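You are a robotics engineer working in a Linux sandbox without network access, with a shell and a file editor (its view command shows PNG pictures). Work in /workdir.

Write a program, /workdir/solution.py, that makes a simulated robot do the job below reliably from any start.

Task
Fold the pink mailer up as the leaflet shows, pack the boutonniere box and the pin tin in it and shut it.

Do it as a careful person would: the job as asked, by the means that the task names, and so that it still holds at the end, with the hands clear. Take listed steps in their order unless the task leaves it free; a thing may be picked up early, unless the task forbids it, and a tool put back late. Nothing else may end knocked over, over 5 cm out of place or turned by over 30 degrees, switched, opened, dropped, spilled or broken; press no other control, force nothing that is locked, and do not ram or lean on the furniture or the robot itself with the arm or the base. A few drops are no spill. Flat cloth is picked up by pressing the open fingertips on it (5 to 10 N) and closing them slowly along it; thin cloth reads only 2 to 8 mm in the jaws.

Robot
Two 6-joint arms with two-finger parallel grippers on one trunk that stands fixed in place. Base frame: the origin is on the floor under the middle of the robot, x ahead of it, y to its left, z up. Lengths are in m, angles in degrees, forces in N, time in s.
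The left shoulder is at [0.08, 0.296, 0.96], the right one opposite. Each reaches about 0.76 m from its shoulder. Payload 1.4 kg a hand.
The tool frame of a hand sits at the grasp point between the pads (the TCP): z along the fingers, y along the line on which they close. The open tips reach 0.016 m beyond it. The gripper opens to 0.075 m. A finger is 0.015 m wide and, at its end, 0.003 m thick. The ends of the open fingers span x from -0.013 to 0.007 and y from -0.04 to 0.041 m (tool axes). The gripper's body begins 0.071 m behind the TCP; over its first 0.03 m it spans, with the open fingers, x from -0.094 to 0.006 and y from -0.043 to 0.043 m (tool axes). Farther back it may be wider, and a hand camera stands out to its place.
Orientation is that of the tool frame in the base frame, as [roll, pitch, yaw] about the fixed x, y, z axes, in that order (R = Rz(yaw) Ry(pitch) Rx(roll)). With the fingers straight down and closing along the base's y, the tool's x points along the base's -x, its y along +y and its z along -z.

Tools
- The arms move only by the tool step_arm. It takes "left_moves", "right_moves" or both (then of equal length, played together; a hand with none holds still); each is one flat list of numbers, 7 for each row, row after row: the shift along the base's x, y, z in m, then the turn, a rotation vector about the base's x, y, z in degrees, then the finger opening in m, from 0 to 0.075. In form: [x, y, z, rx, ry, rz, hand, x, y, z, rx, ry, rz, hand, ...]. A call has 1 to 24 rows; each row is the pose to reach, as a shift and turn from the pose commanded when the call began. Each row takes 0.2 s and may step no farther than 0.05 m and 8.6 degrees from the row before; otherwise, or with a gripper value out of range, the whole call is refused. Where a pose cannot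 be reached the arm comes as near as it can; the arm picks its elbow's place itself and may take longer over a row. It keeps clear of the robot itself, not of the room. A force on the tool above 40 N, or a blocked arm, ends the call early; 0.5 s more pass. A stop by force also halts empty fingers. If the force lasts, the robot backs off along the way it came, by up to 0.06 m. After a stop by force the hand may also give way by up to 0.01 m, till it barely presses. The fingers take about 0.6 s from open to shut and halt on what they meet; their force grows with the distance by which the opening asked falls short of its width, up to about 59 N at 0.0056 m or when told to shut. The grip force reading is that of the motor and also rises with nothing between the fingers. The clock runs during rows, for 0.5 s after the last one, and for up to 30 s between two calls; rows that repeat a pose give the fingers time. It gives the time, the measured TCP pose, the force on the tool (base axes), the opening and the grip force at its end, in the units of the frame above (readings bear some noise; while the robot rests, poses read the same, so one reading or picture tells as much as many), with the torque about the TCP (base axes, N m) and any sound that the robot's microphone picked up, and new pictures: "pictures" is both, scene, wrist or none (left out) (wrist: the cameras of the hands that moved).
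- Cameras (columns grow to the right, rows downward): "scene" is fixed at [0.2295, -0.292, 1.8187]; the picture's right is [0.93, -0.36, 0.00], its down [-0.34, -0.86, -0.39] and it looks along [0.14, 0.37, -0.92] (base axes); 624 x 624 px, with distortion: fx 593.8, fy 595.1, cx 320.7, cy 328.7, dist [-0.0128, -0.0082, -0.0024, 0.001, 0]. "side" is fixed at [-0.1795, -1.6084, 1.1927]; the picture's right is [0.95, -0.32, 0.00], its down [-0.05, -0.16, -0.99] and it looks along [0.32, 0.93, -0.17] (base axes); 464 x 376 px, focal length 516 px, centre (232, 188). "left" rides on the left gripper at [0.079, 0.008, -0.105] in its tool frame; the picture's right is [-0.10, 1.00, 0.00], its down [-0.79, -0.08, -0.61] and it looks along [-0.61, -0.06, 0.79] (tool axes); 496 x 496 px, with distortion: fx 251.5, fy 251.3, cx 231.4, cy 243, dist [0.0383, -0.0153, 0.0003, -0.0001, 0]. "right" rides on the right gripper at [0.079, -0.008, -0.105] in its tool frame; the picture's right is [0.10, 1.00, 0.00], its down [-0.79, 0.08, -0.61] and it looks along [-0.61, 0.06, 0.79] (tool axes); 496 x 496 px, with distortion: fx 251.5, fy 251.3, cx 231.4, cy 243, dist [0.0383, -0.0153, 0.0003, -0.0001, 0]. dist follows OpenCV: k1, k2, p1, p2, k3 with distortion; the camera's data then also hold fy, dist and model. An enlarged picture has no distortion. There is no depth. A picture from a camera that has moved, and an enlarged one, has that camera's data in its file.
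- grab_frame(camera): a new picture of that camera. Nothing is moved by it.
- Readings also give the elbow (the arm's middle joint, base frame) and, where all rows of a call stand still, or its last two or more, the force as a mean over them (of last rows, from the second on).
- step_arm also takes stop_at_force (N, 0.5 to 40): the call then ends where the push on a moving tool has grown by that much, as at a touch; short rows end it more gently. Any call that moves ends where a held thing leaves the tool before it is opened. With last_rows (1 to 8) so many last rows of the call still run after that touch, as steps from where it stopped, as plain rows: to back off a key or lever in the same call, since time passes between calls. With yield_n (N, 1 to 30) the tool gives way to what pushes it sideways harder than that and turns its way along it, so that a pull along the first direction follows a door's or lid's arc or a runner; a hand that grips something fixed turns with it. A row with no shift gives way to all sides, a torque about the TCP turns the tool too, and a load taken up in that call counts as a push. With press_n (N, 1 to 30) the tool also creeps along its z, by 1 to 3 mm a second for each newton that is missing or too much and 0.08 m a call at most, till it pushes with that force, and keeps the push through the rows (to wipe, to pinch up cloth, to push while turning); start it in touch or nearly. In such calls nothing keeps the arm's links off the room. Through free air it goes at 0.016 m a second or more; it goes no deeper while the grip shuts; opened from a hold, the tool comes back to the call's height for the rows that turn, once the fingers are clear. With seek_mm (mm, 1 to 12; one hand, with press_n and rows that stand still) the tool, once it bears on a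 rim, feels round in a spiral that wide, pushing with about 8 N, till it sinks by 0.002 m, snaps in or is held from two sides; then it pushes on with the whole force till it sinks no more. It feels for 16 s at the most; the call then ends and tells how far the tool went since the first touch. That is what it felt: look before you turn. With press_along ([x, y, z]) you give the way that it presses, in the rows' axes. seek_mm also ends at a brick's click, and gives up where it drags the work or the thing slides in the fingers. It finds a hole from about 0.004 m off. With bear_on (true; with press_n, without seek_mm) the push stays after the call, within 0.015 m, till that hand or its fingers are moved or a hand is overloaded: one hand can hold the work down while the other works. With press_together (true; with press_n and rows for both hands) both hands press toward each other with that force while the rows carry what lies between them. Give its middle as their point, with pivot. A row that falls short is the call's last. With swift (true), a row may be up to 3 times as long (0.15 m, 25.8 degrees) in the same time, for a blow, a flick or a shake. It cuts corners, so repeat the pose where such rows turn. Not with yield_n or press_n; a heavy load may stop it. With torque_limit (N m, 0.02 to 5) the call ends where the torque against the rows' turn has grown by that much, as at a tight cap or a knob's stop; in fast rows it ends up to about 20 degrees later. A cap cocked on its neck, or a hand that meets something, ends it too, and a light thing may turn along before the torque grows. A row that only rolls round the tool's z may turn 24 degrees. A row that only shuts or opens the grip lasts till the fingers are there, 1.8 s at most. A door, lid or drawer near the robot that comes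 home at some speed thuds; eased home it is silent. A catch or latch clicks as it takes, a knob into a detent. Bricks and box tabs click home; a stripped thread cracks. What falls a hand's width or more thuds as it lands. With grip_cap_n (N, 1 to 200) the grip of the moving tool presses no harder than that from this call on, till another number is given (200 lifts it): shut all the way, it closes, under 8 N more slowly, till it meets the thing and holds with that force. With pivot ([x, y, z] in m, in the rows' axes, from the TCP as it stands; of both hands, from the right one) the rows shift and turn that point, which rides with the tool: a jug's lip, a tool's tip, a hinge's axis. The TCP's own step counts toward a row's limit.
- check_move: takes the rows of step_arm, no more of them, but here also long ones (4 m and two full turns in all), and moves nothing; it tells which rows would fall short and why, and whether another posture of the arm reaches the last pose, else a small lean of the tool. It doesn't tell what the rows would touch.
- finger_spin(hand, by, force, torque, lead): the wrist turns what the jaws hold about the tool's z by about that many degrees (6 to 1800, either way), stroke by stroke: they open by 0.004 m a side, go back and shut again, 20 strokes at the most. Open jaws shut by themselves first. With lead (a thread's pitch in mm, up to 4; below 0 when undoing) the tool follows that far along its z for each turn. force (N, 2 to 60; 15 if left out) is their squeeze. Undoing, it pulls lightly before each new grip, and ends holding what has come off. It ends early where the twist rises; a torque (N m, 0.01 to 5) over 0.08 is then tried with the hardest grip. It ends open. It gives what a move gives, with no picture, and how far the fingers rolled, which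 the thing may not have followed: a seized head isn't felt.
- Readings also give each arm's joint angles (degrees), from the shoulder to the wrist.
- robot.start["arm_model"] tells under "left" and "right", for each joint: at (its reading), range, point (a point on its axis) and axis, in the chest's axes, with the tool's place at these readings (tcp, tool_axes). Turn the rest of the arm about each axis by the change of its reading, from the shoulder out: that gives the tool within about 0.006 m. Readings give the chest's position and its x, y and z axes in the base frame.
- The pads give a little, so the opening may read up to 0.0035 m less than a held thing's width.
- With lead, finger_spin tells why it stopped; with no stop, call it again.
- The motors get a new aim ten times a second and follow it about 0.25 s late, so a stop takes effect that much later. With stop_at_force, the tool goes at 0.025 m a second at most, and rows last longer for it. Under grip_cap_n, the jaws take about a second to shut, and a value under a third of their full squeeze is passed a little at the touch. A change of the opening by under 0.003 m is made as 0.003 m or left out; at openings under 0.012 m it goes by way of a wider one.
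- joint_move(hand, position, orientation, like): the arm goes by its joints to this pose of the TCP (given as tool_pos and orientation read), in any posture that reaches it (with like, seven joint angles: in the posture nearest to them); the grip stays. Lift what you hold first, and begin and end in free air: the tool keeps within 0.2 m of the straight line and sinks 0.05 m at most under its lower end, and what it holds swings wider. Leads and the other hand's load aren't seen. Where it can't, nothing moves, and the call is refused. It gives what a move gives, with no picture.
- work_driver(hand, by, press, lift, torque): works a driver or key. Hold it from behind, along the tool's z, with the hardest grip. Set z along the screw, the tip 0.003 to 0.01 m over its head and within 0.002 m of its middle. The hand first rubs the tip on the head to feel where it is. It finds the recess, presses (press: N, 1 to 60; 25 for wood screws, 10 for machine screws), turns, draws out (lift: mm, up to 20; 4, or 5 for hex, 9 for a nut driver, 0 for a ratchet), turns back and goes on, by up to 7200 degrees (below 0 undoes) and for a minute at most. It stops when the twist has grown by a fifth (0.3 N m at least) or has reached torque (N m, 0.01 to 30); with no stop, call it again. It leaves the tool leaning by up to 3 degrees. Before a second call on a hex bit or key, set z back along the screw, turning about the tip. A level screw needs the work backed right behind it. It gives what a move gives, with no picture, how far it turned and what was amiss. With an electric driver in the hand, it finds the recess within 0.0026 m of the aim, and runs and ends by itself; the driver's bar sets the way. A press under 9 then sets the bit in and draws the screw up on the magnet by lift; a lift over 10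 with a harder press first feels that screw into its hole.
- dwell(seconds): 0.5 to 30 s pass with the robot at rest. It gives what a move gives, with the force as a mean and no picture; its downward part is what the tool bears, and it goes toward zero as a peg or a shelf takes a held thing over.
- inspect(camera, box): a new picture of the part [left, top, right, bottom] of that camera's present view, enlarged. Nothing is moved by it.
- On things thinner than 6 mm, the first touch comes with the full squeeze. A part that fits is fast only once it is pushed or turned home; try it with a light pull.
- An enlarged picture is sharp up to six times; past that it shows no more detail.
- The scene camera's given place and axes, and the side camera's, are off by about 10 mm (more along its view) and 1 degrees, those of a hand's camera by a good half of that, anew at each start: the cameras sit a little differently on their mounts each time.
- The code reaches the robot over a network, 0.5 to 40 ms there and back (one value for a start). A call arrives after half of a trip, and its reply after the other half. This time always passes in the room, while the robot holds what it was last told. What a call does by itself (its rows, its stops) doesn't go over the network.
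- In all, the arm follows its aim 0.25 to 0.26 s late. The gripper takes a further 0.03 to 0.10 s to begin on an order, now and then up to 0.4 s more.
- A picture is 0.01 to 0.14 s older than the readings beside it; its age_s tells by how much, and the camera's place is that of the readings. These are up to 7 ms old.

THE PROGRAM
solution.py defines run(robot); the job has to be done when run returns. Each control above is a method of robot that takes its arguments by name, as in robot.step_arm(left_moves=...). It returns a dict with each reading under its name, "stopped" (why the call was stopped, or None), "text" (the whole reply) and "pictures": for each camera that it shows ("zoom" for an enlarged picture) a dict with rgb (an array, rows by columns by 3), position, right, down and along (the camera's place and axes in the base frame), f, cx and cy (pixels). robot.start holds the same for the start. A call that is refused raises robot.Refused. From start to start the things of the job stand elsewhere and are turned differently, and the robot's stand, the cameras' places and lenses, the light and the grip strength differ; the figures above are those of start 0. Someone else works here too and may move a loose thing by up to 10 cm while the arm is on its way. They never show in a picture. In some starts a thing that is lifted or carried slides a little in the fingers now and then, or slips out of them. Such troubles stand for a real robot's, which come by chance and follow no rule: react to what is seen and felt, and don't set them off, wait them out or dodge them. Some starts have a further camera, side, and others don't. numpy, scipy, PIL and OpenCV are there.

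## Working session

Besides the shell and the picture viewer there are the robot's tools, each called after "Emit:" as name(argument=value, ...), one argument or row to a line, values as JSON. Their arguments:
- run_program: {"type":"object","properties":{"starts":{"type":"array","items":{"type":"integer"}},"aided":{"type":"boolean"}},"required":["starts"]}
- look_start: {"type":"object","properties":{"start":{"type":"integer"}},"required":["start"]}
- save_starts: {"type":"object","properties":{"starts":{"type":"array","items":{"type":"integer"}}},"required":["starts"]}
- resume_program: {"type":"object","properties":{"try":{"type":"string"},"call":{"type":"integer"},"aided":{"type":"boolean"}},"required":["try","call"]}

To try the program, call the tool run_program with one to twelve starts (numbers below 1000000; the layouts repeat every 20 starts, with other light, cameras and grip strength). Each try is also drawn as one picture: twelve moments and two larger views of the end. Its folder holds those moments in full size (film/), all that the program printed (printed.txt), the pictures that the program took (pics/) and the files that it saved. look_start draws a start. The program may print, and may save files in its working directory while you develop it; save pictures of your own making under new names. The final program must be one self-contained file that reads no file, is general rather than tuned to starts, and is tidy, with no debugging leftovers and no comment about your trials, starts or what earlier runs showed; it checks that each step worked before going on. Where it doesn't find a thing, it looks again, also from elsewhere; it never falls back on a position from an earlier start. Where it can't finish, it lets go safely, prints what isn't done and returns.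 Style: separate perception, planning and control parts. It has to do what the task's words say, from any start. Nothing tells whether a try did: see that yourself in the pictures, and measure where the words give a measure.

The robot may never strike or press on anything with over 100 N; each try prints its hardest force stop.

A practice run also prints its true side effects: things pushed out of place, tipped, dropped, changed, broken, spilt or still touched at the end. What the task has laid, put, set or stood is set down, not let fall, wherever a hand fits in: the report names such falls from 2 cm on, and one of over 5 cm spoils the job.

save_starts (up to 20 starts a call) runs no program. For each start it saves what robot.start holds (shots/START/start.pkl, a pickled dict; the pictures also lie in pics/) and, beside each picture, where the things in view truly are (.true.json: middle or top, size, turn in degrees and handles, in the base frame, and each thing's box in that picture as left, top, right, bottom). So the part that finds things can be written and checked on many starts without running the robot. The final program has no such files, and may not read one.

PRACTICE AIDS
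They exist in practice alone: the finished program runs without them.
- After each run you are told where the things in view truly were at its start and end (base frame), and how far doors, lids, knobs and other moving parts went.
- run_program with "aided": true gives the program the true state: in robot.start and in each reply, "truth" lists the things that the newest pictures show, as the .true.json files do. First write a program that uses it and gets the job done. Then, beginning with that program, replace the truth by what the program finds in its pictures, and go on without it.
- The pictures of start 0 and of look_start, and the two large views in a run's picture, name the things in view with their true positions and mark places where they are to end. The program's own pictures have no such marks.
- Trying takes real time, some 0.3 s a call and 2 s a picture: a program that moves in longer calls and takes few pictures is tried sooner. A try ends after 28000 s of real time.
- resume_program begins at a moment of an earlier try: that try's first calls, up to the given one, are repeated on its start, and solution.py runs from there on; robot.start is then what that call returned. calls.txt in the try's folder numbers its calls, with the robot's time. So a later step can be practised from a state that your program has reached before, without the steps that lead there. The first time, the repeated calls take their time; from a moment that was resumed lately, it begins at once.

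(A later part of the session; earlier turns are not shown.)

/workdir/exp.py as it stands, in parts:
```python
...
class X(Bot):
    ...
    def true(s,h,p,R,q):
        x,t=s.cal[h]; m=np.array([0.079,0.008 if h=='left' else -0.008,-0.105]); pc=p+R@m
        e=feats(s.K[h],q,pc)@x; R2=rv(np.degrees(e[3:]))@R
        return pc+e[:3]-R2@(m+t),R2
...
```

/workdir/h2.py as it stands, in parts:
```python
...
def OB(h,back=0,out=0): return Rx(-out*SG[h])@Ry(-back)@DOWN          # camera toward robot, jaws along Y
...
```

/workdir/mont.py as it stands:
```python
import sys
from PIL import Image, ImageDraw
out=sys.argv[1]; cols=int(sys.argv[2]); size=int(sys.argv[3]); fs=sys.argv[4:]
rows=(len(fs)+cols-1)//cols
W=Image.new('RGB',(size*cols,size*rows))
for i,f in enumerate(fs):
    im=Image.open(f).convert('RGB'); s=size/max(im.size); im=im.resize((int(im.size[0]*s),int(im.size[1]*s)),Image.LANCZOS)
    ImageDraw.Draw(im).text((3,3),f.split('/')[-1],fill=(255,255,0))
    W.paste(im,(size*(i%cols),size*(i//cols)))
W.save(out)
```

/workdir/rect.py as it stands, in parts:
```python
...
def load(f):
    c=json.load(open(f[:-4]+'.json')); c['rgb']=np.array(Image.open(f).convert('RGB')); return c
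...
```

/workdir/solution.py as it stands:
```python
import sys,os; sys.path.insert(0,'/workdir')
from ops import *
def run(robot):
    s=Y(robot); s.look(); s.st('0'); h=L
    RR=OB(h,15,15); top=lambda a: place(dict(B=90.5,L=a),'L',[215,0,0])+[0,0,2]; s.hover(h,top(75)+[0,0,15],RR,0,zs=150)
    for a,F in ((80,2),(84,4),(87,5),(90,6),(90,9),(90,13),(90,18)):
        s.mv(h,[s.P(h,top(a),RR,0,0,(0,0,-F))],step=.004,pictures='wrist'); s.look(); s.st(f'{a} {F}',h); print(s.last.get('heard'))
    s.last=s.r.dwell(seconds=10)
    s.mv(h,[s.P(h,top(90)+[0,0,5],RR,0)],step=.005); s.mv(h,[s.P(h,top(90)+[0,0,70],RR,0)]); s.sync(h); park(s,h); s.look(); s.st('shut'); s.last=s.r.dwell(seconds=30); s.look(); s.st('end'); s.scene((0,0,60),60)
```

Emit:
resume_program(
  try="055_start3",
  call=800,
  aided=true,
)

```text
start 3: the program ran to its end; ended at 1262 s after 26 calls; force stops 1, the hardest at 52 N; side effects: none; picture: runs/056_start3/film.png
truly, at the start (base frame, m): pink mailer middle [0.357, -0.023, 0.731], turned -95.0 degrees; boutonniere box middle [0.467, -0.245, 0.742], turned 132.0 degrees; pink mailer inside top [0.361, -0.023, 0.733], turned -95.0 degrees; pin tin middle [0.489, 0.353, 0.739], turned 49.0 degrees; pink mailer left wall top middle [0.371, 0.134, 0.731], turned to 0.0 degrees (shut 90.0, open 0.0); pink mailer left inner wall middle [0.374, 0.169, 0.731], turned to 0.0 degrees (shut 90.0, open 0.0); pink mailer left outer wall middle [0.368, 0.098, 0.731], turned to -0.0 degrees (shut 90.0, open 0.0); pink mailer left front ear middle [0.279, 0.095, 0.731], turned to -0.0 degrees (shut 90.0, open 0.0); pink mailer left back ear middle [0.454, 0.079, 0.731], turned to 0.0 degrees (shut 90.0, open 0.0); short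 cream rose middle [0.336, 0.383, 0.808], turned -90.0 degrees; short cream rose middle [0.246, 0.383, 0.808], turned -90.0 degrees; pink mailer front wall middle [0.269, -0.015, 0.731], turned to 0.0 degrees (shut 90.0, open 0.0); pink mailer left lid wing middle [0.542, 0.062, 0.731], turned to 0.0 degrees (shut 90.0, open 0.0); pink mailer back wall middle [0.446, -0.031, 0.731], turned to -0.0 degrees (shut 90.0, open 0.0); short red rose middle [0.336, 0.459, 0.808], turned -90.0 degrees; pink mailer lid middle [0.533, -0.038, 0.731], turned to -0.0 degrees (shut 90.0, open 0.0)
truly, at the end (base frame, m): pink mailer middle [0.42, -0.009, 0.731], turned -88.0 degrees; short cream rose middle [0.336, 0.383, 0.808], turned -90.0 degrees; pink mailer right wall top middle [0.424, -0.094, 0.797], turned to 86.4 degrees (shut 90.0, open 0.0); short red rose middle [0.336, 0.459, 0.808], turned -90.0 degrees; pink mailer left wall top middle [0.416, 0.077, 0.797], turned to 80.5 degrees (shut 90.0, open 0.0); pink mailer right front ear middle [0.392, -0.095, 0.763], turned to 89.5 degrees (shut 90.0, open 0.0); pink mailer right outer wall middle [0.424, -0.097, 0.764], turned to 89.6 degrees (shut 90.0, open 0.0); pink mailer right inner wall middle [0.423, -0.09, 0.765], turned to 92.9 degrees (shut 90.0, open 0.0); pink mailer right lid wing middle [0.424, -0.084, 0.77], turned to 92.6 degrees (shut 90.0, open 0.0); pink mailer left front ear middle [0.384, 0.075, 0.763], turned to 89.5 degrees (shut 90.0, open 0.0); pink mailer left outer wall middle [0.416, 0.08, 0.764], turned to 89.6 degrees (shut 90.0, open 0.0); short red rose middle [0.246, 0.459, 0.808], turned -90.0 degrees; pink mailer left inner wall middle [0.416, 0.073, 0.766], turned to 98.8 degrees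 (shut 90.0, open 0.0); pink mailer left lid wing middle [0.418, 0.067, 0.77], turned to 92.5 degrees (shut 90.0, open 0.0); rose rack middle [0.29, 0.422, 0.755], turned -90.0 degrees; pink mailer lid middle [0.42, -0.009, 0.794], turned to 91.3 degrees (shut 90.0, open 0.0)
truly, parts that move: pink mailer left wall top turns from 90 (shut) to 0 (open) degrees: 0 at the start, 0 to 80.5 on the way, 80.5 at the end; pink mailer left inner wall turns from 90 (shut) to 0 (open) degrees: 0 at the start, 0 to 98.9 on the way, 98.8 at the end; pink mailer left outer wall turns from 90 (shut) to 0 (open) degrees: -0 at the start, -0 to 89.7 on the way, 89.6 at the end; pink mailer left front ear turns from 90 (shut) to 0 (open) degrees: -0 at the start, -0 to 89.5 on the way, 89.5 at the end; pink mailer left back ear turns from 90 (shut) to 0 (open) degrees: 0 at the start, 0 to 89.5 on the way, 89.5 at the end; pink mailer front wall turns from 90 (shut) to 0 (open) degrees: 0 at the start, 0 to 91.2 on the way, 89.3 at the end; pink mailer left lid wing turns from 90 (shut) to 0 (open) degrees: 0 at the start, 0 to 92.7 on the way, 92.5 at the end; pink mailer back wall turns from 90 (shut) to 0 (open) degrees: -0 at the start, -0 to 91.2 on the way, 91.1 at the end
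0 F=90 B=90 L=78 K=100 lW=92 rW=93 lO=90 rO=90 lT=80 rT=86 lI=99 rI=93 lFE=90 rFE=90 lBE=90 rBE=90 | [420.  -9.] 2.6
80 2 [-37.   2.  83.] [ 1. -0.  2.] 0.0 41.3 F=90 B=91 L=81 K=97 lW=92 rW=93 lO=90 rO=90 lT=80 rT=86 lI=99 rI=93 lFE=90 rFE=90 lBE=90 rBE=90 | [420.  -9.] 2.6
None
84 4 [-38.   3.  75.] [-0. -1.  2.] 0.0 40.7 F=89 B=91 L=86 K=93 lW=92 rW=93 lO=90 rO=90 lT=80 rT=86 lI=99 rI=93 lFE=90 rFE=90 lBE=90 rBE=90 | [420.  -9.] 2.5
None
87 5 [-38.   3.  69.] [-0.  2.  3.] 0.0 40.6 F=89 B=91 L=90 K=90 lW=92 rW=93 lO=90 rO=90 lT=80 rT=86 lI=99 rI=93 lFE=90 rFE=90 lBE=90 rBE=90 | [420.  -9.] 2.6
None
90 6 [-38.   3.  66.] [1. 0. 8.] 0.0 41.2 F=89 B=91 L=91 K=88 lW=92 rW=93 lO=90 rO=90 lT=80 rT=86 lI=99 rI=93 lFE=90 rFE=90 lBE=90 rBE=90 | [420.  -9.] 2.5
None
90 9 [-38.   4.  65.] [ 1.  0. 11.] 0.0 41.3 F=89 B=91 L=91 K=88 lW=92 rW=93 lO=90 rO=90 lT=80 rT=86 lI=99 rI=93 lFE=90 rFE=90 lBE=90 rBE=90 | [420.  -9.] 2.5
None
90 13 [-39.   4.  64.] [ 0.  1. 14.] 0.0 41.1 F=89 B=91 L=91 K=88 lW=92 rW=93 lO=90 rO=90 lT=80 rT=86 lI=99 rI=93 lFE=90 rFE=90 lBE=90 rBE=90 | [420.  -9.] 2.5
None
90 18 [-39.   5.  63.] [-1.  2. 18.] 0.0 41.4 F=89 B=91 L=91 K=88 lW=92 rW=93 lO=90 rO=90 lT=80 rT=86 lI=99 rI=93 lFE=90 rFE=90 lBE=90 rBE=90 | [420.  -9.] 2.5
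None
shut F=89 B=91 L=91 K=88 lW=92 rW=93 lO=90 rO=90 lT=80 rT=86 lI=99 rI=93 lFE=90 rFE=90 lBE=90 rBE=90 | [420.  -9.] 2.6
end F=89 B=91 L=91 K=88 lW=92 rW=93 lO=90 rO=90 lT=80 rT=86 lI=99 rI=93 lFE=90 rFE=90 lBE=90 rBE=90 | [420.  -9.] 2.6
```

```bash
cd /workdir
cat top.py lay.py; for r in 047 049 055; do ls -l --time-style=+%T runs/${r}_start3/pics | awk 'NR==2{print $6,$7} END{print $6,$7,NR/2}'; ls -ld --time-style=+%T runs/${r}_start3/solution.py runs/${r}_start3/film.png | awk '{print $6,$7}'; done; python3 - <<'E'
import json
T=json.load(open('/workdir/shots/3/pics/000_scene.true.json'))
print(T.keys()); 
for t in T['things']:
    if not t['name'].startswith('pink'): print(t)
E
```

```text
from vis0 import *
import json
from PIL import Image
ims=[]
for sn in range(20):
    st=pickle.load(open(f'shots/{sn}/start.pkl','rb')); c=st['pictures']['scene']
    xs=np.arange(0.95,0.0,-0.0025); ys=np.arange(0.65,-0.5,-0.0025)
    P=np.stack(np.broadcast_arrays(xs[:,None],ys[None],0.73),-1)
    uv=project(c,P.reshape(-1,3)).reshape(*P.shape[:2],2).astype(np.float32)
    im=cv2.remap(c['rgb'],uv[...,0],uv[...,1],cv2.INTER_LINEAR)
    for x in np.arange(0.1,0.95,0.1):
        r=int((0.95-x)/0.0025); im[r,::4]=(0,255,255)
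        cv2.putText(im,f'{x:.1f}',(0,r),0,0.35,(255,255,0))
    for y in np.arange(-0.4,0.65,0.2): im[::4,int((0.65-y)/0.0025)]=(0,255,255) if abs(y)>0.01 else (255,0,0)
    cm,RM=exactM(sn); cv2.putText(im,f'{sn}: {cm[0]:.3f} {cm[1]:.3f} {np.degrees(np.arctan2(RM[1,0],RM[0,0])):.0f}',(30,12),0,0.5,(255,255,255))
    ims.append(im)
Image.fromarray(np.vstack([np.hstack(ims[i:i+4]) for i in range(0,20,4)])).save('v/a.png')
from h2 import *
import glob,json
LAY=[]
for sn in range(20):
    T={}
    for f in glob.glob(f'/workdir/shots/{sn}/pics/*.true.json'):
        for t in json.load(open(f))['things']: T[t['name']]=t
    c,RM=exactM(sn); LAY.append((c,RM,T.get('boutonniere box'),T.get('pin tin')))
st0=pickle.load(open('/workdir/shots/0/start.pkl','rb')); KK={h:Kin(st0,h) for h in (L,R)}
def reach(h,c,RM,tip,RR,w=0,f=0,q=None):
    Rw=RM@RR; p=c+RM@np.array(tip)/1000-Rw@[0,f*w/2,.016]; K=KK[h]
    if q is None:
        az=np.degrees(np.arctan2(p[1]-.296*SG[h],p[0]-.08)); q=np.array([-az,50,70,60,90,0.])
    q,e=K.ik(p,Rw,q)
    C=p+Rw@[0,0,.016]+cloud(w*1000)@Rw.T/1000; m=(C[:,2]>.82)&(C[:,2]<.90)
    return e<1e-3 and q[2]>20 and (not m.any() or C[m,0].min()>.155),q
if __name__=='__main__':
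    print(KK[L].lim.T,KK[L].q0)
    for sn,(c,RM,bx,tn) in enumerate(LAY):
        loc=lambda t:(RM.T@(np.array(t['centre'])-c)*1000)[:2].round() if t else None
        out=''
        for s in (1,-1):
          for h in (L,R):
            ok=[bk for bk in (0,15,30,45) if all(reach(h,c,RM,(175,63*s,0),Rx(a*s)@OB(h,bk),.075,-s)[0] for a in (0,30))]
            out+=f' {"lr"[s<0]}W/{h[0]}:{ok[0] if ok else "-":>2}'
        print(sn,c[:2].round(3),round(np.degrees(np.arctan2(RM[1,0],RM[0,0]))),'box',loc(bx),bx and round((bx['yaw']-np.degrees(np.arctan2(RM[1,0],RM[0,0])))%180),'tin',loc(tn),out)
00:00:00 621_left.json
00:00:00 677_scene.png 25.5
00:00:00 runs/047_start3/film.png
20:05:58 runs/047_start3/solution.py
00:00:00 680_scene.json
00:00:00 806_scene.png 25.5
00:00:00 runs/049_start3/film.png
20:19:36 runs/049_start3/solution.py
00:00:00 810_scene.json
00:00:00 878_scene.png 28.5
00:00:00 runs/055_start3/film.png
21:05:09 runs/055_start3/solution.py
dict_keys(['time_s', 'things'])
{'name': 'boutonniere box', 'centre': [0.467, -0.245, 0.742], 'size': [0.09, 0.046, 0.024], 'yaw': 132.0, 'tilt': 0, 'foot_top_z': [0.73, 0.754], 'box': [373, 259, 404, 306]}
{'name': 'pin tin', 'centre': [0.489, 0.353, 0.739], 'size': [0.048, 0.048, 0.018], 'yaw': 49.0, 'tilt': 0, 'foot_top_z': [0.73, 0.748], 'box': [124, 422, 151, 448]}
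{'name': 'short cream rose', 'centre': [0.336, 0.383, 0.808], 'size': [0.046, 0.046, 0.14], 'yaw': -90.0, 'tilt': 1, 'foot_top_z': [0.737, 0.879], 'box': [127, 498, 158, 527]}
{'name': 'short cream rose', 'centre': [0.246, 0.383, 0.808], 'size': [0.046, 0.046, 0.14], 'yaw': -90.0, 'tilt': 1, 'foot_top_z': [0.737, 0.879], 'box': [154, 554, 166, 576]}
{'name': 'short red rose', 'centre': [0.336, 0.459, 0.808], 'size': [0.046, 0.046, 0.14], 'yaw': -90.0, 'tilt': 1, 'foot_top_z': [0.737, 0.879], 'box': [87, 525, 121, 555]}
```

```bash
cd /workdir; cat vis0.py tips.py; python3 top.py; ls v
```

```text
from lib import *
from scipy.ndimage import map_coordinates, gaussian_filter
HALF=[(290,0),(290,52.4),(287.3,62.4),(280,69.7),(270,72.4),(231.8,72.4),(231.8,77.3),(224.5,77.3),(204.5,132.8),(170.5,132.8),(146.5,115.8),(136.7,105.3),(129.6,94.7),(125.8,84.3),(124.5,77.3),(121.9,77.3),(121.9,85),(119.2,85),(117.3,112),(103,137),(63.3,137),(59.2,133),(59.2,88),(57.7,94),(57.7,153.3),(53.6,153.3),(53.6,160.3),(50.6,222.2),(40.7,222.2),(39,225),(21,225),(19.3,222.2),(0,222.2)]
front=[(-x,y) for x,y in HALF[::-1][1:16]]+[(-121,85),(-121,11),(-115.5,9.5),(-111.5,5.5),(-110,0)]
H=HALF+front
OUT=np.array(H+[(x,-y) for x,y in H[::-1][1:-1]])
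SLOTS=[np.array([(18,79.2),(41.5,79.2),(41.5,84),(18,84)])*[a,b] for a in (1,-1) for b in (1,-1)]
def samples(step=4):
    P=[];N=[];ID=[]
    for k,poly in enumerate([OUT]+SLOTS):
        area=np.sum(poly[:,0]*np.roll(poly[:,1],-1)-poly[:,1]*np.roll(poly[:,0],-1))
        for i,(a,b) in enumerate(zip(poly,np.roll(poly,-1,0))):
            L=np.linalg.norm(b-a)
            if L<8: continue
            n=np.array([b[1]-a[1],a[0]-b[0]])/L*np.sign(area)*(1 if k==0 else -1)
            for t in np.arange(2.5,L-2,step):
                p=a+(b-a)*t/L
                if k==0 and 56<abs(p[0])<61 and 85<abs(p[1])<139: continue
                P.append([*p,3]);N.append([*n,0]);ID.append(k*100+i)
    return np.array(P)/1000,np.array(N),np.array(ID)
SP,SN,SID=samples()
def pinkness(rgb):
    f=rgb.astype(np.float32); s=f.sum(-1)+30
    return np.minimum((f[...,0]-f[...,1])/s*1.0-0.035,(f[...,2]-f[...,1])/s+0.035)
def moved(c,x):
    d=dict(c); R=camR(c)@rv(np.degrees(x[3:])).T
    d['position']=np.array(c['position'])+x[:3]; d['right'],d['down'],d['along']=R; return d
def fitflat(c,c0,RM,ranges=(30,20,12,6,4,3,3),dbg=None):
    f=c['rgb'].astype(np.float32); G=gaussian_filter(f,(0.7,0.7,0))
    P=c0+SP@RM.T; N=SN@RM.T; x=np.zeros(6); Hh,Ww=f.shape[:2]
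    pk=np.clip(gaussian_filter(pinkness(G),0.7)/0.03,-1,1)
    lum=G.sum(-1)/3
    for rg in ranges:
        cc=moved(c,x); dep=(P-cc['position'])@cc['along']; d=(P-cc['position'])/np.maximum(dep,1e-3)[:,None]
        uv=project(cc,P); T=np.c_[-N[:,1],N[:,0],0*N[:,0]]
        t=project(cc,P+T*1e-3)-uv; n=np.c_[t[:,1],-t[:,0]]; n/=np.linalg.norm(n,axis=1)[:,None]+1e-9
        n*=np.sign(((project(cc,P+N*1e-3)-uv)*n).sum(1))[:,None]
        ok=(dep>0.03)&(np.linalg.norm(d,axis=1)<1.75)&(uv>4).all(1)&(uv[:,0]<Ww-5)&(uv[:,1]<Hh-5)
        s=np.arange(-rg-4,rg+4.1,0.5); S=uv[ok,None]+n[ok,None]*s[None,:,None]
        get=lambda I: map_coordinates(I,[S[...,1],S[...,0]],order=1,mode='nearest')
        pr=get(pk); L=get(lum); B=get(G[...,2])
        if rg>6: sc=(pr[:,:-16]+pr[:,4:-12]-pr[:,12:-4]-pr[:,16:])/4+0.2*(B[:,6:-10]-B[:,10:-6])/40
        else: sc=(B[:,7:-9]-B[:,9:-7])/(B[:,2:-14]+10)*3*(pr[:,2:-14]>0.3)
        ss=s[8:-8]; i=np.argmax(sc*(1-0.3*(ss/rg)**2),1); k=np.arange(len(i)); i1=np.clip(i,1,len(ss)-2)
        a,b_,cc_=sc[k,i1-1],sc[k,i1],sc[k,i1+1]; off=ss[i1]+0.5*np.clip((a-cc_)/(2*(a-2*b_+cc_)-1e-9),-1,1)
        good=(sc[k,i]>0.35)&(i==i1)
        if rg>6: good&=L[k,np.minimum(i+8+14,len(s)-1)]>0.45*L[k,i+2]
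        tgt=(uv[ok]+n[ok]*off[:,None])[good]; nn=n[ok][good]; PP=P[ok][good]
        for it in range(4):
            fun=lambda x:((project(moved(c,x),PP)-tgt)*nn).sum(1)
            r=fun(x); Jm=np.array([(fun(x+np.eye(6)[j]*1e-5)-r)/1e-5 for j in range(6)]).T
            sig=max(0.4,rg/5/(1+it)); w=1/(1+(r/sig)**2)/sig**2; pri=np.diag(1/np.array([.01]*3+[.05]*3)**2)
            A=Jm.T@(Jm*w[:,None])/8+pri; x=x-np.linalg.solve(A,Jm.T@(w*r)/8+pri@x)
    r=fun(x); inl=np.abs(r)<1
    if dbg is not None:
        im=cv2.resize(c['rgb'],None,fx=2,fy=2,interpolation=cv2.INTER_CUBIC)
        for p in project(moved(c,x),P[ok]): cv2.circle(im,(int(p[0]*2+1),int(p[1]*2+1)),1,(0,0,255),-1)
        for p in tgt[inl]: cv2.circle(im,(int(p[0]*2+1),int(p[1]*2+1)),1,(0,255,0),-1)
        dbg.append(im)
    return moved(c,x),int(inl.sum()),int(good.sum()),r[inl].std(),np.linalg.inv(A),(SID[ok][good][inl],r[inl]*dep[ok][good][inl]/c['f']*1000)
def exactM(start_no):
    import glob,json
    T={}
    for f in glob.glob(f'shots/{start_no%20}/pics/*.true.json'):
        for t in json.load(open(f))['things']: T[t['name'].replace('pink mailer ','')]=t
    G={'pink mailer':(0,0),'back wall':(89.2,0),'front wall':(-88.7,0),'lid':(176.8,0)}
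    for n,s in (('left ',1),('right ',-1)):
        for k,v in {'back ear':(87.7,110),'front ear':(-87.7,110),'inner wall':(0,192),'outer wall':(0,121),'wall top':(0,156.9),'lid wing':(176.5,101)}.items(): G[n+k]=(v[0],v[1]*s)
    A=np.array([G[k] for k in T if k in G])/1000; B=np.array([T[k]['centre'][:2] for k in T if k in G])
    a=A-A.mean(0); b=B-B.mean(0); th=np.arctan2((a[:,0]*b[:,1]-a[:,1]*b[:,0]).sum(),(a*b).sum()); R=Rz(np.degrees(th))
    return np.r_[B.mean(0)-R[:2,:2]@A.mean(0),0.73],R
if __name__=='__main__':
    import sys
    from PIL import Image
    for sn in (3,14):
        st,out=pickle.load(open(f'runs/011_start{sn}/cal.pkl','rb')); c0,RM=exactM(sn); dbg=[]; res=[]; RES={}
        for h,r in out:
            c=r['pictures'][h]; c2,n,m,sd,C,(ids,rr)=fitflat(c,c0,RM,dbg=dbg)
            res.append((h,{k:v for k,v in r.items() if k!='pictures'},{k:v for k,v in c.items() if k!='rgb'},{k:v for k,v in c2.items() if k!='rgb'},n,m,C))
            for i,x in zip(ids,rr): RES.setdefault(i,[]).append(x)
        print([f'{x[4]}/{x[5]}' for x in res])
        pickle.dump(res,open(f'fit{sn}.pkl','wb'))
        print({int(k):round(float(np.median(v)),2) for k,v in sorted(RES.items()) if abs(np.median(v))>0.25 and len(v)>20})
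        Image.fromarray(np.vstack([np.hstack(dbg[0:40:20]),np.hstack(dbg[10:50:30])])).resize((1400,1400)).save('v/a.png')
from vis0 import *
def find_tip(rgb,uv,r=22):
    g=gaussian_filter(rgb.astype(np.float32).sum(-1),0.6); u,v=np.round(uv).astype(int)
    S=4; patch=cv2.resize(g[v-r:v+2*r,u-r:u+r],None,fx=S,fy=S,interpolation=cv2.INTER_CUBIC)
    lo=np.percentile(patch[-S*10:],15); hi=np.median(patch[:S*r])
    if hi<1.5*lo: return None
    lab=cv2.connectedComponents((patch<(lo+hi)/2).astype(np.uint8))[1]
    k=np.bincount(lab[-1][lab[-1]>0]).argmax(); ys,xs=np.nonzero(lab==k); top=ys<ys.min()+2*S
    if ys.min()==0: return None
    return np.array([u-r+(xs[top].mean()+0.5)/S-0.5,v-r+ys.min()/S-0.5])
def ray(c,uv):
    K=np.array([[c['f'],0,c['cx']],[0,c.get('fy',c['f']),c['cy']],[0,0,1.]])
    xy=cv2.undistortPoints(np.array(uv,float).reshape(-1,1,2),K,np.array(c.get('dist',[0]*5),float)).reshape(-1,2)
    d=np.c_[xy,np.ones(len(xy))]@camR(c); return d/np.linalg.norm(d,axis=1)[:,None]
def tip_offset(c,p,R,w,T0=(0.006,0.0012,0.016)):
    T=np.array([[T0[0],s*(w/2+T0[1]),T0[2]] for s in (-1,1)]); P=p+T@R.T
    uv=[find_tip(c['rgb'],x) for x in project(c,P)]
    if any(x is None for x in uv): return None
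    d=ray(c,uv); A=[np.eye(3)-np.outer(x,x) for x in d]
    t=np.linalg.lstsq(np.vstack(A),np.concatenate([a@(x-c['position']) for a,x in zip(A,P)]),rcond=None)[0]
    return R.T@t
if __name__=='__main__':
    O=[]
    for sn in range(20):
        st=pickle.load(open(f'shots/{sn}/start.pkl','rb'))
        for h in ('left','right'):
            t=tip_offset(st['pictures'][h],np.array(st[h+'_tool_pos']),rpy(st[h+'_orientation']),st[h+'_width'])
            if t is not None: O.append(t*1000)
    O=np.array(O); print(len(O),np.median(O,0),O.mean(0),O.std(0))
    for sn in (3,14):
        st,out=pickle.load(open(f'runs/011_start{sn}/cal.pkl','rb'))
        for h in ('left','right'):
            O=[tip_offset(r['pictures'][h],np.array(r[h+'_tool_pos']),rpy(r[h+'_orientation']),r[h+'_width']) for hh,r in out if hh==h]
            O=np.array([o for o in O if o is not None])*1000; print(sn,h,len(O),np.median(O,0).round(2),O.std(0).round(2))
a.png
m0.png
m1.png
m2.png
rect.png
```

View /workdir/v/a.png

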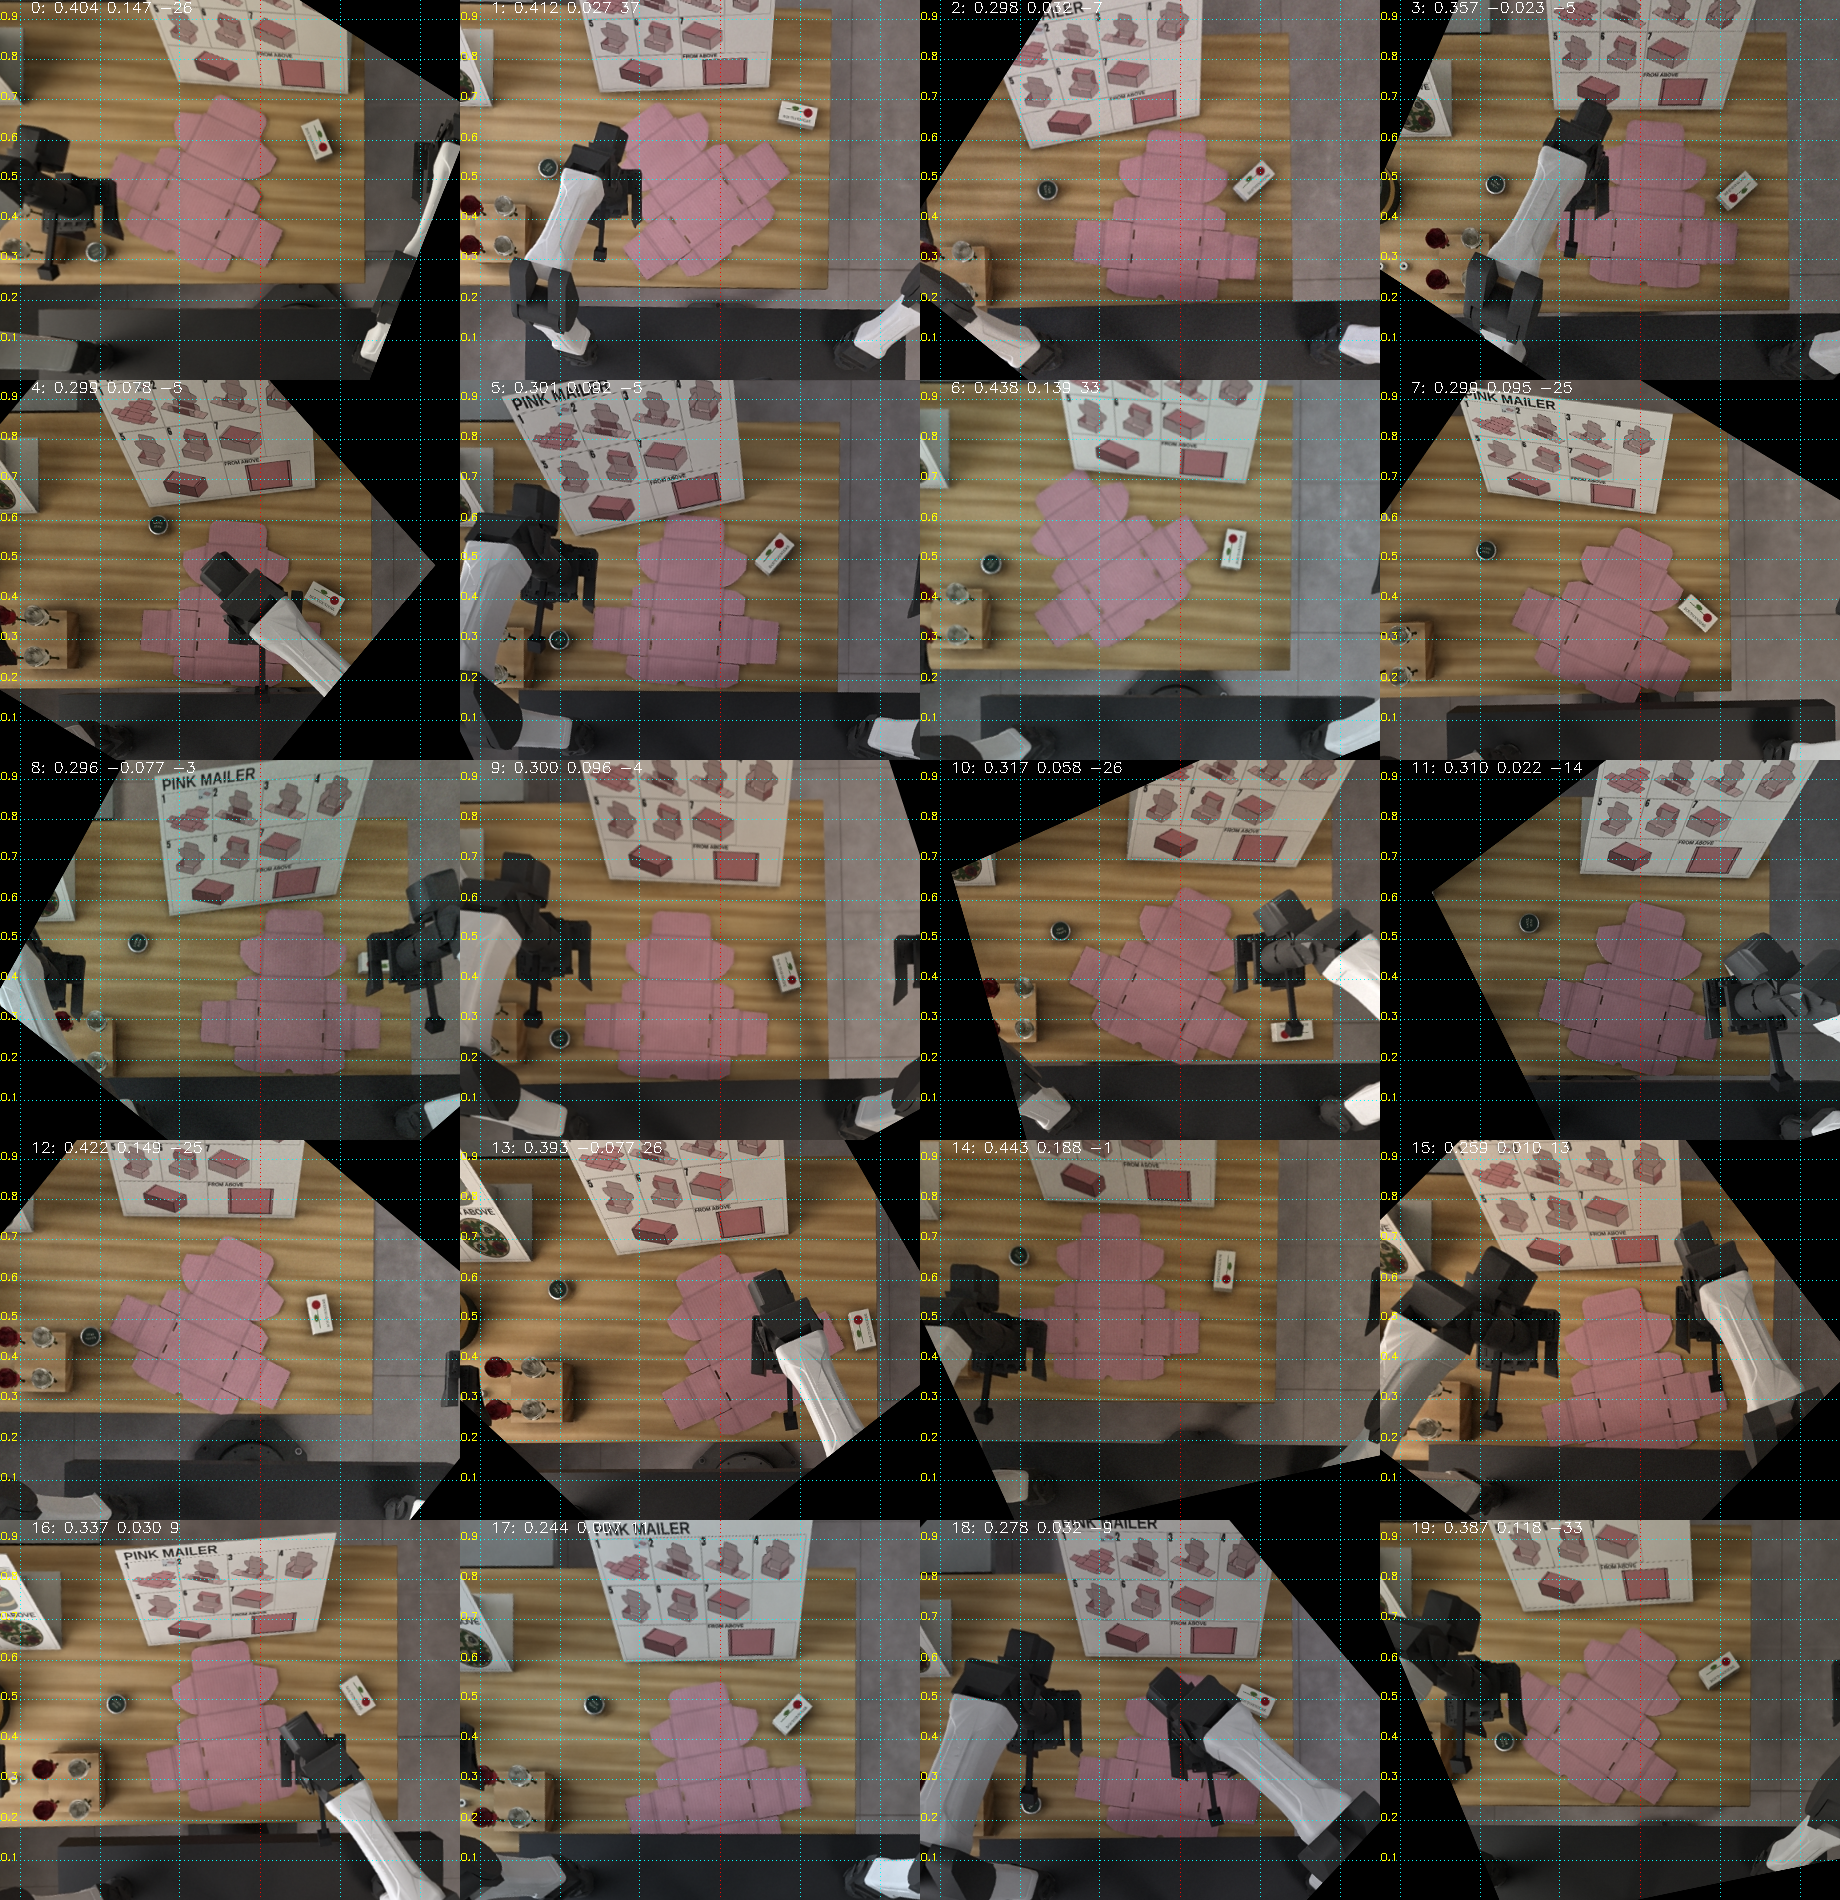

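```bash
cd /workdir; python3 lay.py | cut -c1-80
```

```text
[[-148.  -88.    2.  -88.    2. -118.]
 [ 173.  118.  175.   88.  178.  118.]] [ 11.12   7.04 105.8   66.72  90.11  10.
0 [0.404 0.147] -26 box [ 287. -207.] 48 tin [-194.  161.]  lW/l:30 lW/r: - rW/l
1 [0.412 0.027] 37 box [  50. -320.] 42 tin [314. 251.]  lW/l:30 lW/r:45 rW/l: -
2 [0.298 0.032] -7 box [ 185. -196.] 139 tin [114. 300.]  lW/l:15 lW/r:45 rW/l:3
3 [ 0.357 -0.023] -5 box [ 129. -212.] 137 tin [ 98. 386.]  lW/l:30 lW/r:45 rW/l
4 [0.299 0.078] -5 box [ 111. -230.] 65 tin [262. 197.]  lW/l: 0 lW/r: - rW/l:15
5 [0.301 0.092] -5 box [ 209. -198.] 144 tin [-38. 300.]  lW/l: 0 lW/r: - rW/l:1
6 [0.438 0.139] 33 box [ -86. -271.] 138 tin [206. 242.]  lW/l:15 lW/r: - rW/l:4
7 [0.299 0.095] -25 box [ 167. -188.] 72 tin [ 92. 351.]  lW/l: 0 lW/r: - rW/l:1
8 [ 0.296 -0.077] -3 box [ 161. -210.] 93 tin [187. 390.]  lW/l:30 lW/r:15 rW/l:
9 [0.3   0.096] -4 box [ 150. -263.] 19 tin [-39. 277.]  lW/l: 0 lW/r: - rW/l:15
10 [0.317 0.058] -26 box [  74. -328.] 120 tin [ 54. 296.]  lW/l:15 lW/r: - rW/l
11 [0.31  0.022] -14 box [ 215. -236.] 131 tin [166. 304.]  lW/l:15 lW/r:30 rW/l
12 [0.422 0.149] -25 box [ 208. -227.] 36 tin [-81. 254.]  lW/l:30 lW/r: - rW/l:
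13 [ 0.393 -0.077] 26 box [ -32. -278.] 166 tin [384. 332.]  lW/l:45 lW/r:30 rW/
14 [0.443 0.188] -1 box [ 149. -285.] 176 tin [176. 221.]  lW/l:30 lW/r: - rW/l:
15 [0.259 0.01 ] 13 box [ 198. -264.] 115 tin [209. 243.]  lW/l: 0 lW/r:30 rW/l:
16 [0.337 0.03 ] 9 box [ 106. -322.] 24 tin [184. 272.]  lW/l:15 lW/r:45 rW/l:30
17 [0.244 0.007] 11 box [ 173. -216.] 126 tin [287. 251.]  lW/l: 0 lW/r:30 rW/l:
18 [0.278 0.032] -9 box [ 246. -176.] 74 tin [-86. 322.]  lW/l:15 lW/r:30 rW/l:1
19 [0.387 0.118] -33 box [ 311. -177.] 157 tin [-124.  168.]  lW/l:30 lW/r: - rW
```

```bash
cd /workdir; for r in $(grep -l -E "slide\(|drag\(" runs/0*/solution.py); do d=$(dirname $r); echo == $d; grep -E "slide\(|drag\(" $r | cut -c1-260; grep -E -B1 -A1 "slid|drag|unload" $d/printed.txt | cut -c1-170 | head -14; done
```

```text
== runs/018_start14
    b.drag(L,(0.335,0.05),0)
drag  | [351.  81.] 9.9
close [186.  63.   5.] [-4.  3. 11.] 70.0 8.4  | [351.  81.] 10.0
== runs/030_start3
    slide(b,R,(.41,0.0),0,OB(R,35),(-5,0))
NOTE stopped in row 4 (right hand): the force on the tool passed its limit at 40 N (the readings are from after the stop); the commanded pose is now the measured one
slid [-2.  2.  9.] [-2. -2.  9.] 74.7 0.1 lBE=-9 F=13 lW=26 B=82 rI=12 rBE=-9 | [355. -25.] -4.9
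NOTE stopped in row 3 (right hand): the force on the tool passed its limit at 40 N (the readings are from after the stop); the commanded pose is now the measured one
unloaded [-1.  4.  9.] [0. 1. 5.] 75.0 0.0 lBE=-9 F=13 lW=26 B=82 rI=12 rBE=-9 | [365. -19.] -4.9
hold [  -3. -140.    4.] [-0. -2. 18.] 0.0 39.1 lBE=-9 F=13 lW=26 B=82 rI=12 rBE=-9 | [365. -19.] -4.9
== runs/031_start3
    slide(b,R,(.41,0.0),0,OS(R),(-18,-10),w=.06)
slid [-4. -5.  5.] [-4. -3.  6.] 59.7 0.1 lBE=-9 F=13 lW=26 B=80 rI=12 rBE=-9 | [391. -11.] -5.5
[ 0.00572069  0.0054666  -0.00038989]
unloaded [ 0.  1. 39.] [ 1. -0. -1.] 60.0 0.1 lBE=-9 F=13 lW=26 B=80 rI=12 rBE=-9 | [391. -11.] -5.5
Traceback (most recent call last):
```

```bash
cd /workdir; ls runs/037_start3/pics/*.png | wc -l; a=$(ls runs/037_start3/pics/*left.png | sed -n '1p;6p;12p'); b=$(ls runs/047_start3/pics/*.png | sed -n '3p;12p'); c=$(ls runs/049_start3/pics/*left.png | sed -n '2p;5p'); d=$(ls runs/056_start3/pics/*zoom*.png | tail -1); e=$(ls runs/037_start3/pics/*scene.png | tail -1); python3 mont.py v/a.png 3 520 $a $b $c $d $e; cat $(echo $d | sed s/png/json/); python3 - <<'E'
import glob,json
for sn in range(20):
    T={}
    for f in glob.glob(f'/workdir/shots/{sn}/pics/*.true.json'):
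        for t in json.load(open(f))['things']: T[t['name']+str(t['centre'][:2]) if 'rose' in t['name'] else t['name']]=t
    ro=[t['centre'] for k,t in T.items() if 'rose' in k and 'rack' not in k]
    c=json.load(open(f'/workdir/shots/{sn}/pics/000_scene.json'))
    print(sn,'rose',max([r[0] for r in ro],default=0),min([r[1] for r in ro],default=0),'tin',T['pin tin']['centre'][:2],'box',T['boutonniere box']['centre'][:2],round(T['boutonniere box']['yaw']%180),'cam',[round(x,2) for x in c['position']],round(c['f']))
E
```

```text
26
{"position": [0.1833, 0.1307, 1.7812], "right": [-0.5591, -0.8291, 0.0], "down": [-0.7882, 0.5316, -0.3101], "along": [0.2571, -0.1734, -0.9507], "f": 2745.4, "cx": 357.2, "cy": 190.8, "age_s": 0.1}0 rose 0.386 0.483 tin [0.299, 0.377] box [0.572, -0.164] 22 cam [0.23, -0.29, 1.82] 594
1 rose 0.386 0.483 tin [0.509, 0.418] box [0.647, -0.196] 79 cam [0.1, 0.0, 2.14] 663
2 rose 0.286 0.483 tin [0.448, 0.316] box [0.458, -0.185] 132 cam [0.15, 0.11, 1.83] 572
3 rose 0.336 0.383 tin [0.489, 0.353] box [0.467, -0.245] 132 cam [0.18, 0.13, 1.78] 529
4 rose 0.336 0.483 tin [0.576, 0.253] box [0.391, -0.16] 60 cam [0.23, -0.11, 1.7] 664
5 rose 0.286 0.483 tin [0.287, 0.394] box [0.494, -0.122] 139 cam [0.14, -0.03, 1.77] 504
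6 rose 0.386 0.483 tin [0.477, 0.454] box [0.515, -0.135] 171 cam [0.23, 0.01, 1.85] 479
7 rose 0.336 0.533 tin [0.532, 0.373] box [0.369, -0.146] 47 cam [0.43, 0.01, 1.87] 546
8 rose 0.286 0.383 tin [0.502, 0.304] box [0.446, -0.294] 90 cam [0.13, 0.19, 1.74] 585
9 rose 0.336 0.483 tin [0.28, 0.375] box [0.432, -0.177] 15 cam [0.09, -0.06, 1.81] 500
10 rose 0.336 0.383 tin [0.494, 0.301] box [0.242, -0.27] 94 cam [0.21, 0.3, 1.83] 630
11 rose 0.336 0.433 tin [0.546, 0.275] box [0.46, -0.26] 117 cam [0.22, 0.32, 1.73] 667
12 rose 0.436 0.483 tin [0.456, 0.414] box [0.515, -0.144] 11 cam [0.3, 0.05, 1.87] 574
13 rose 0.386 0.383 tin [0.59, 0.391] box [0.489, -0.34] 12 cam [0.26, -0.15, 1.76] 612
14 rose 0.436 0.533 tin [0.621, 0.407] box [0.59, -0.098] 175 cam [0.16, -0.1, 1.75] 561
15 rose 0 0 tin [0.408, 0.294] box [0.512, -0.202] 128 cam [0.18, -0.14, 1.73] 642
16 rose 0.336 0.383 tin [0.476, 0.327] box [0.492, -0.272] 33 cam [0.49, 0.05, 1.82] 489
17 rose 0.286 0.433 tin [0.478, 0.308] box [0.454, -0.172] 137 cam [0.14, -0.04, 1.8] 468
18 rose 0 0 tin [0.246, 0.363] box [0.492, -0.182] 65 cam [0.17, -0.01, 1.75] 514
19 rose 0.386 0.483 tin [0.375, 0.327] box [0.55, -0.2] 124 cam [0.12, -0.15, 1.76] 598
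```

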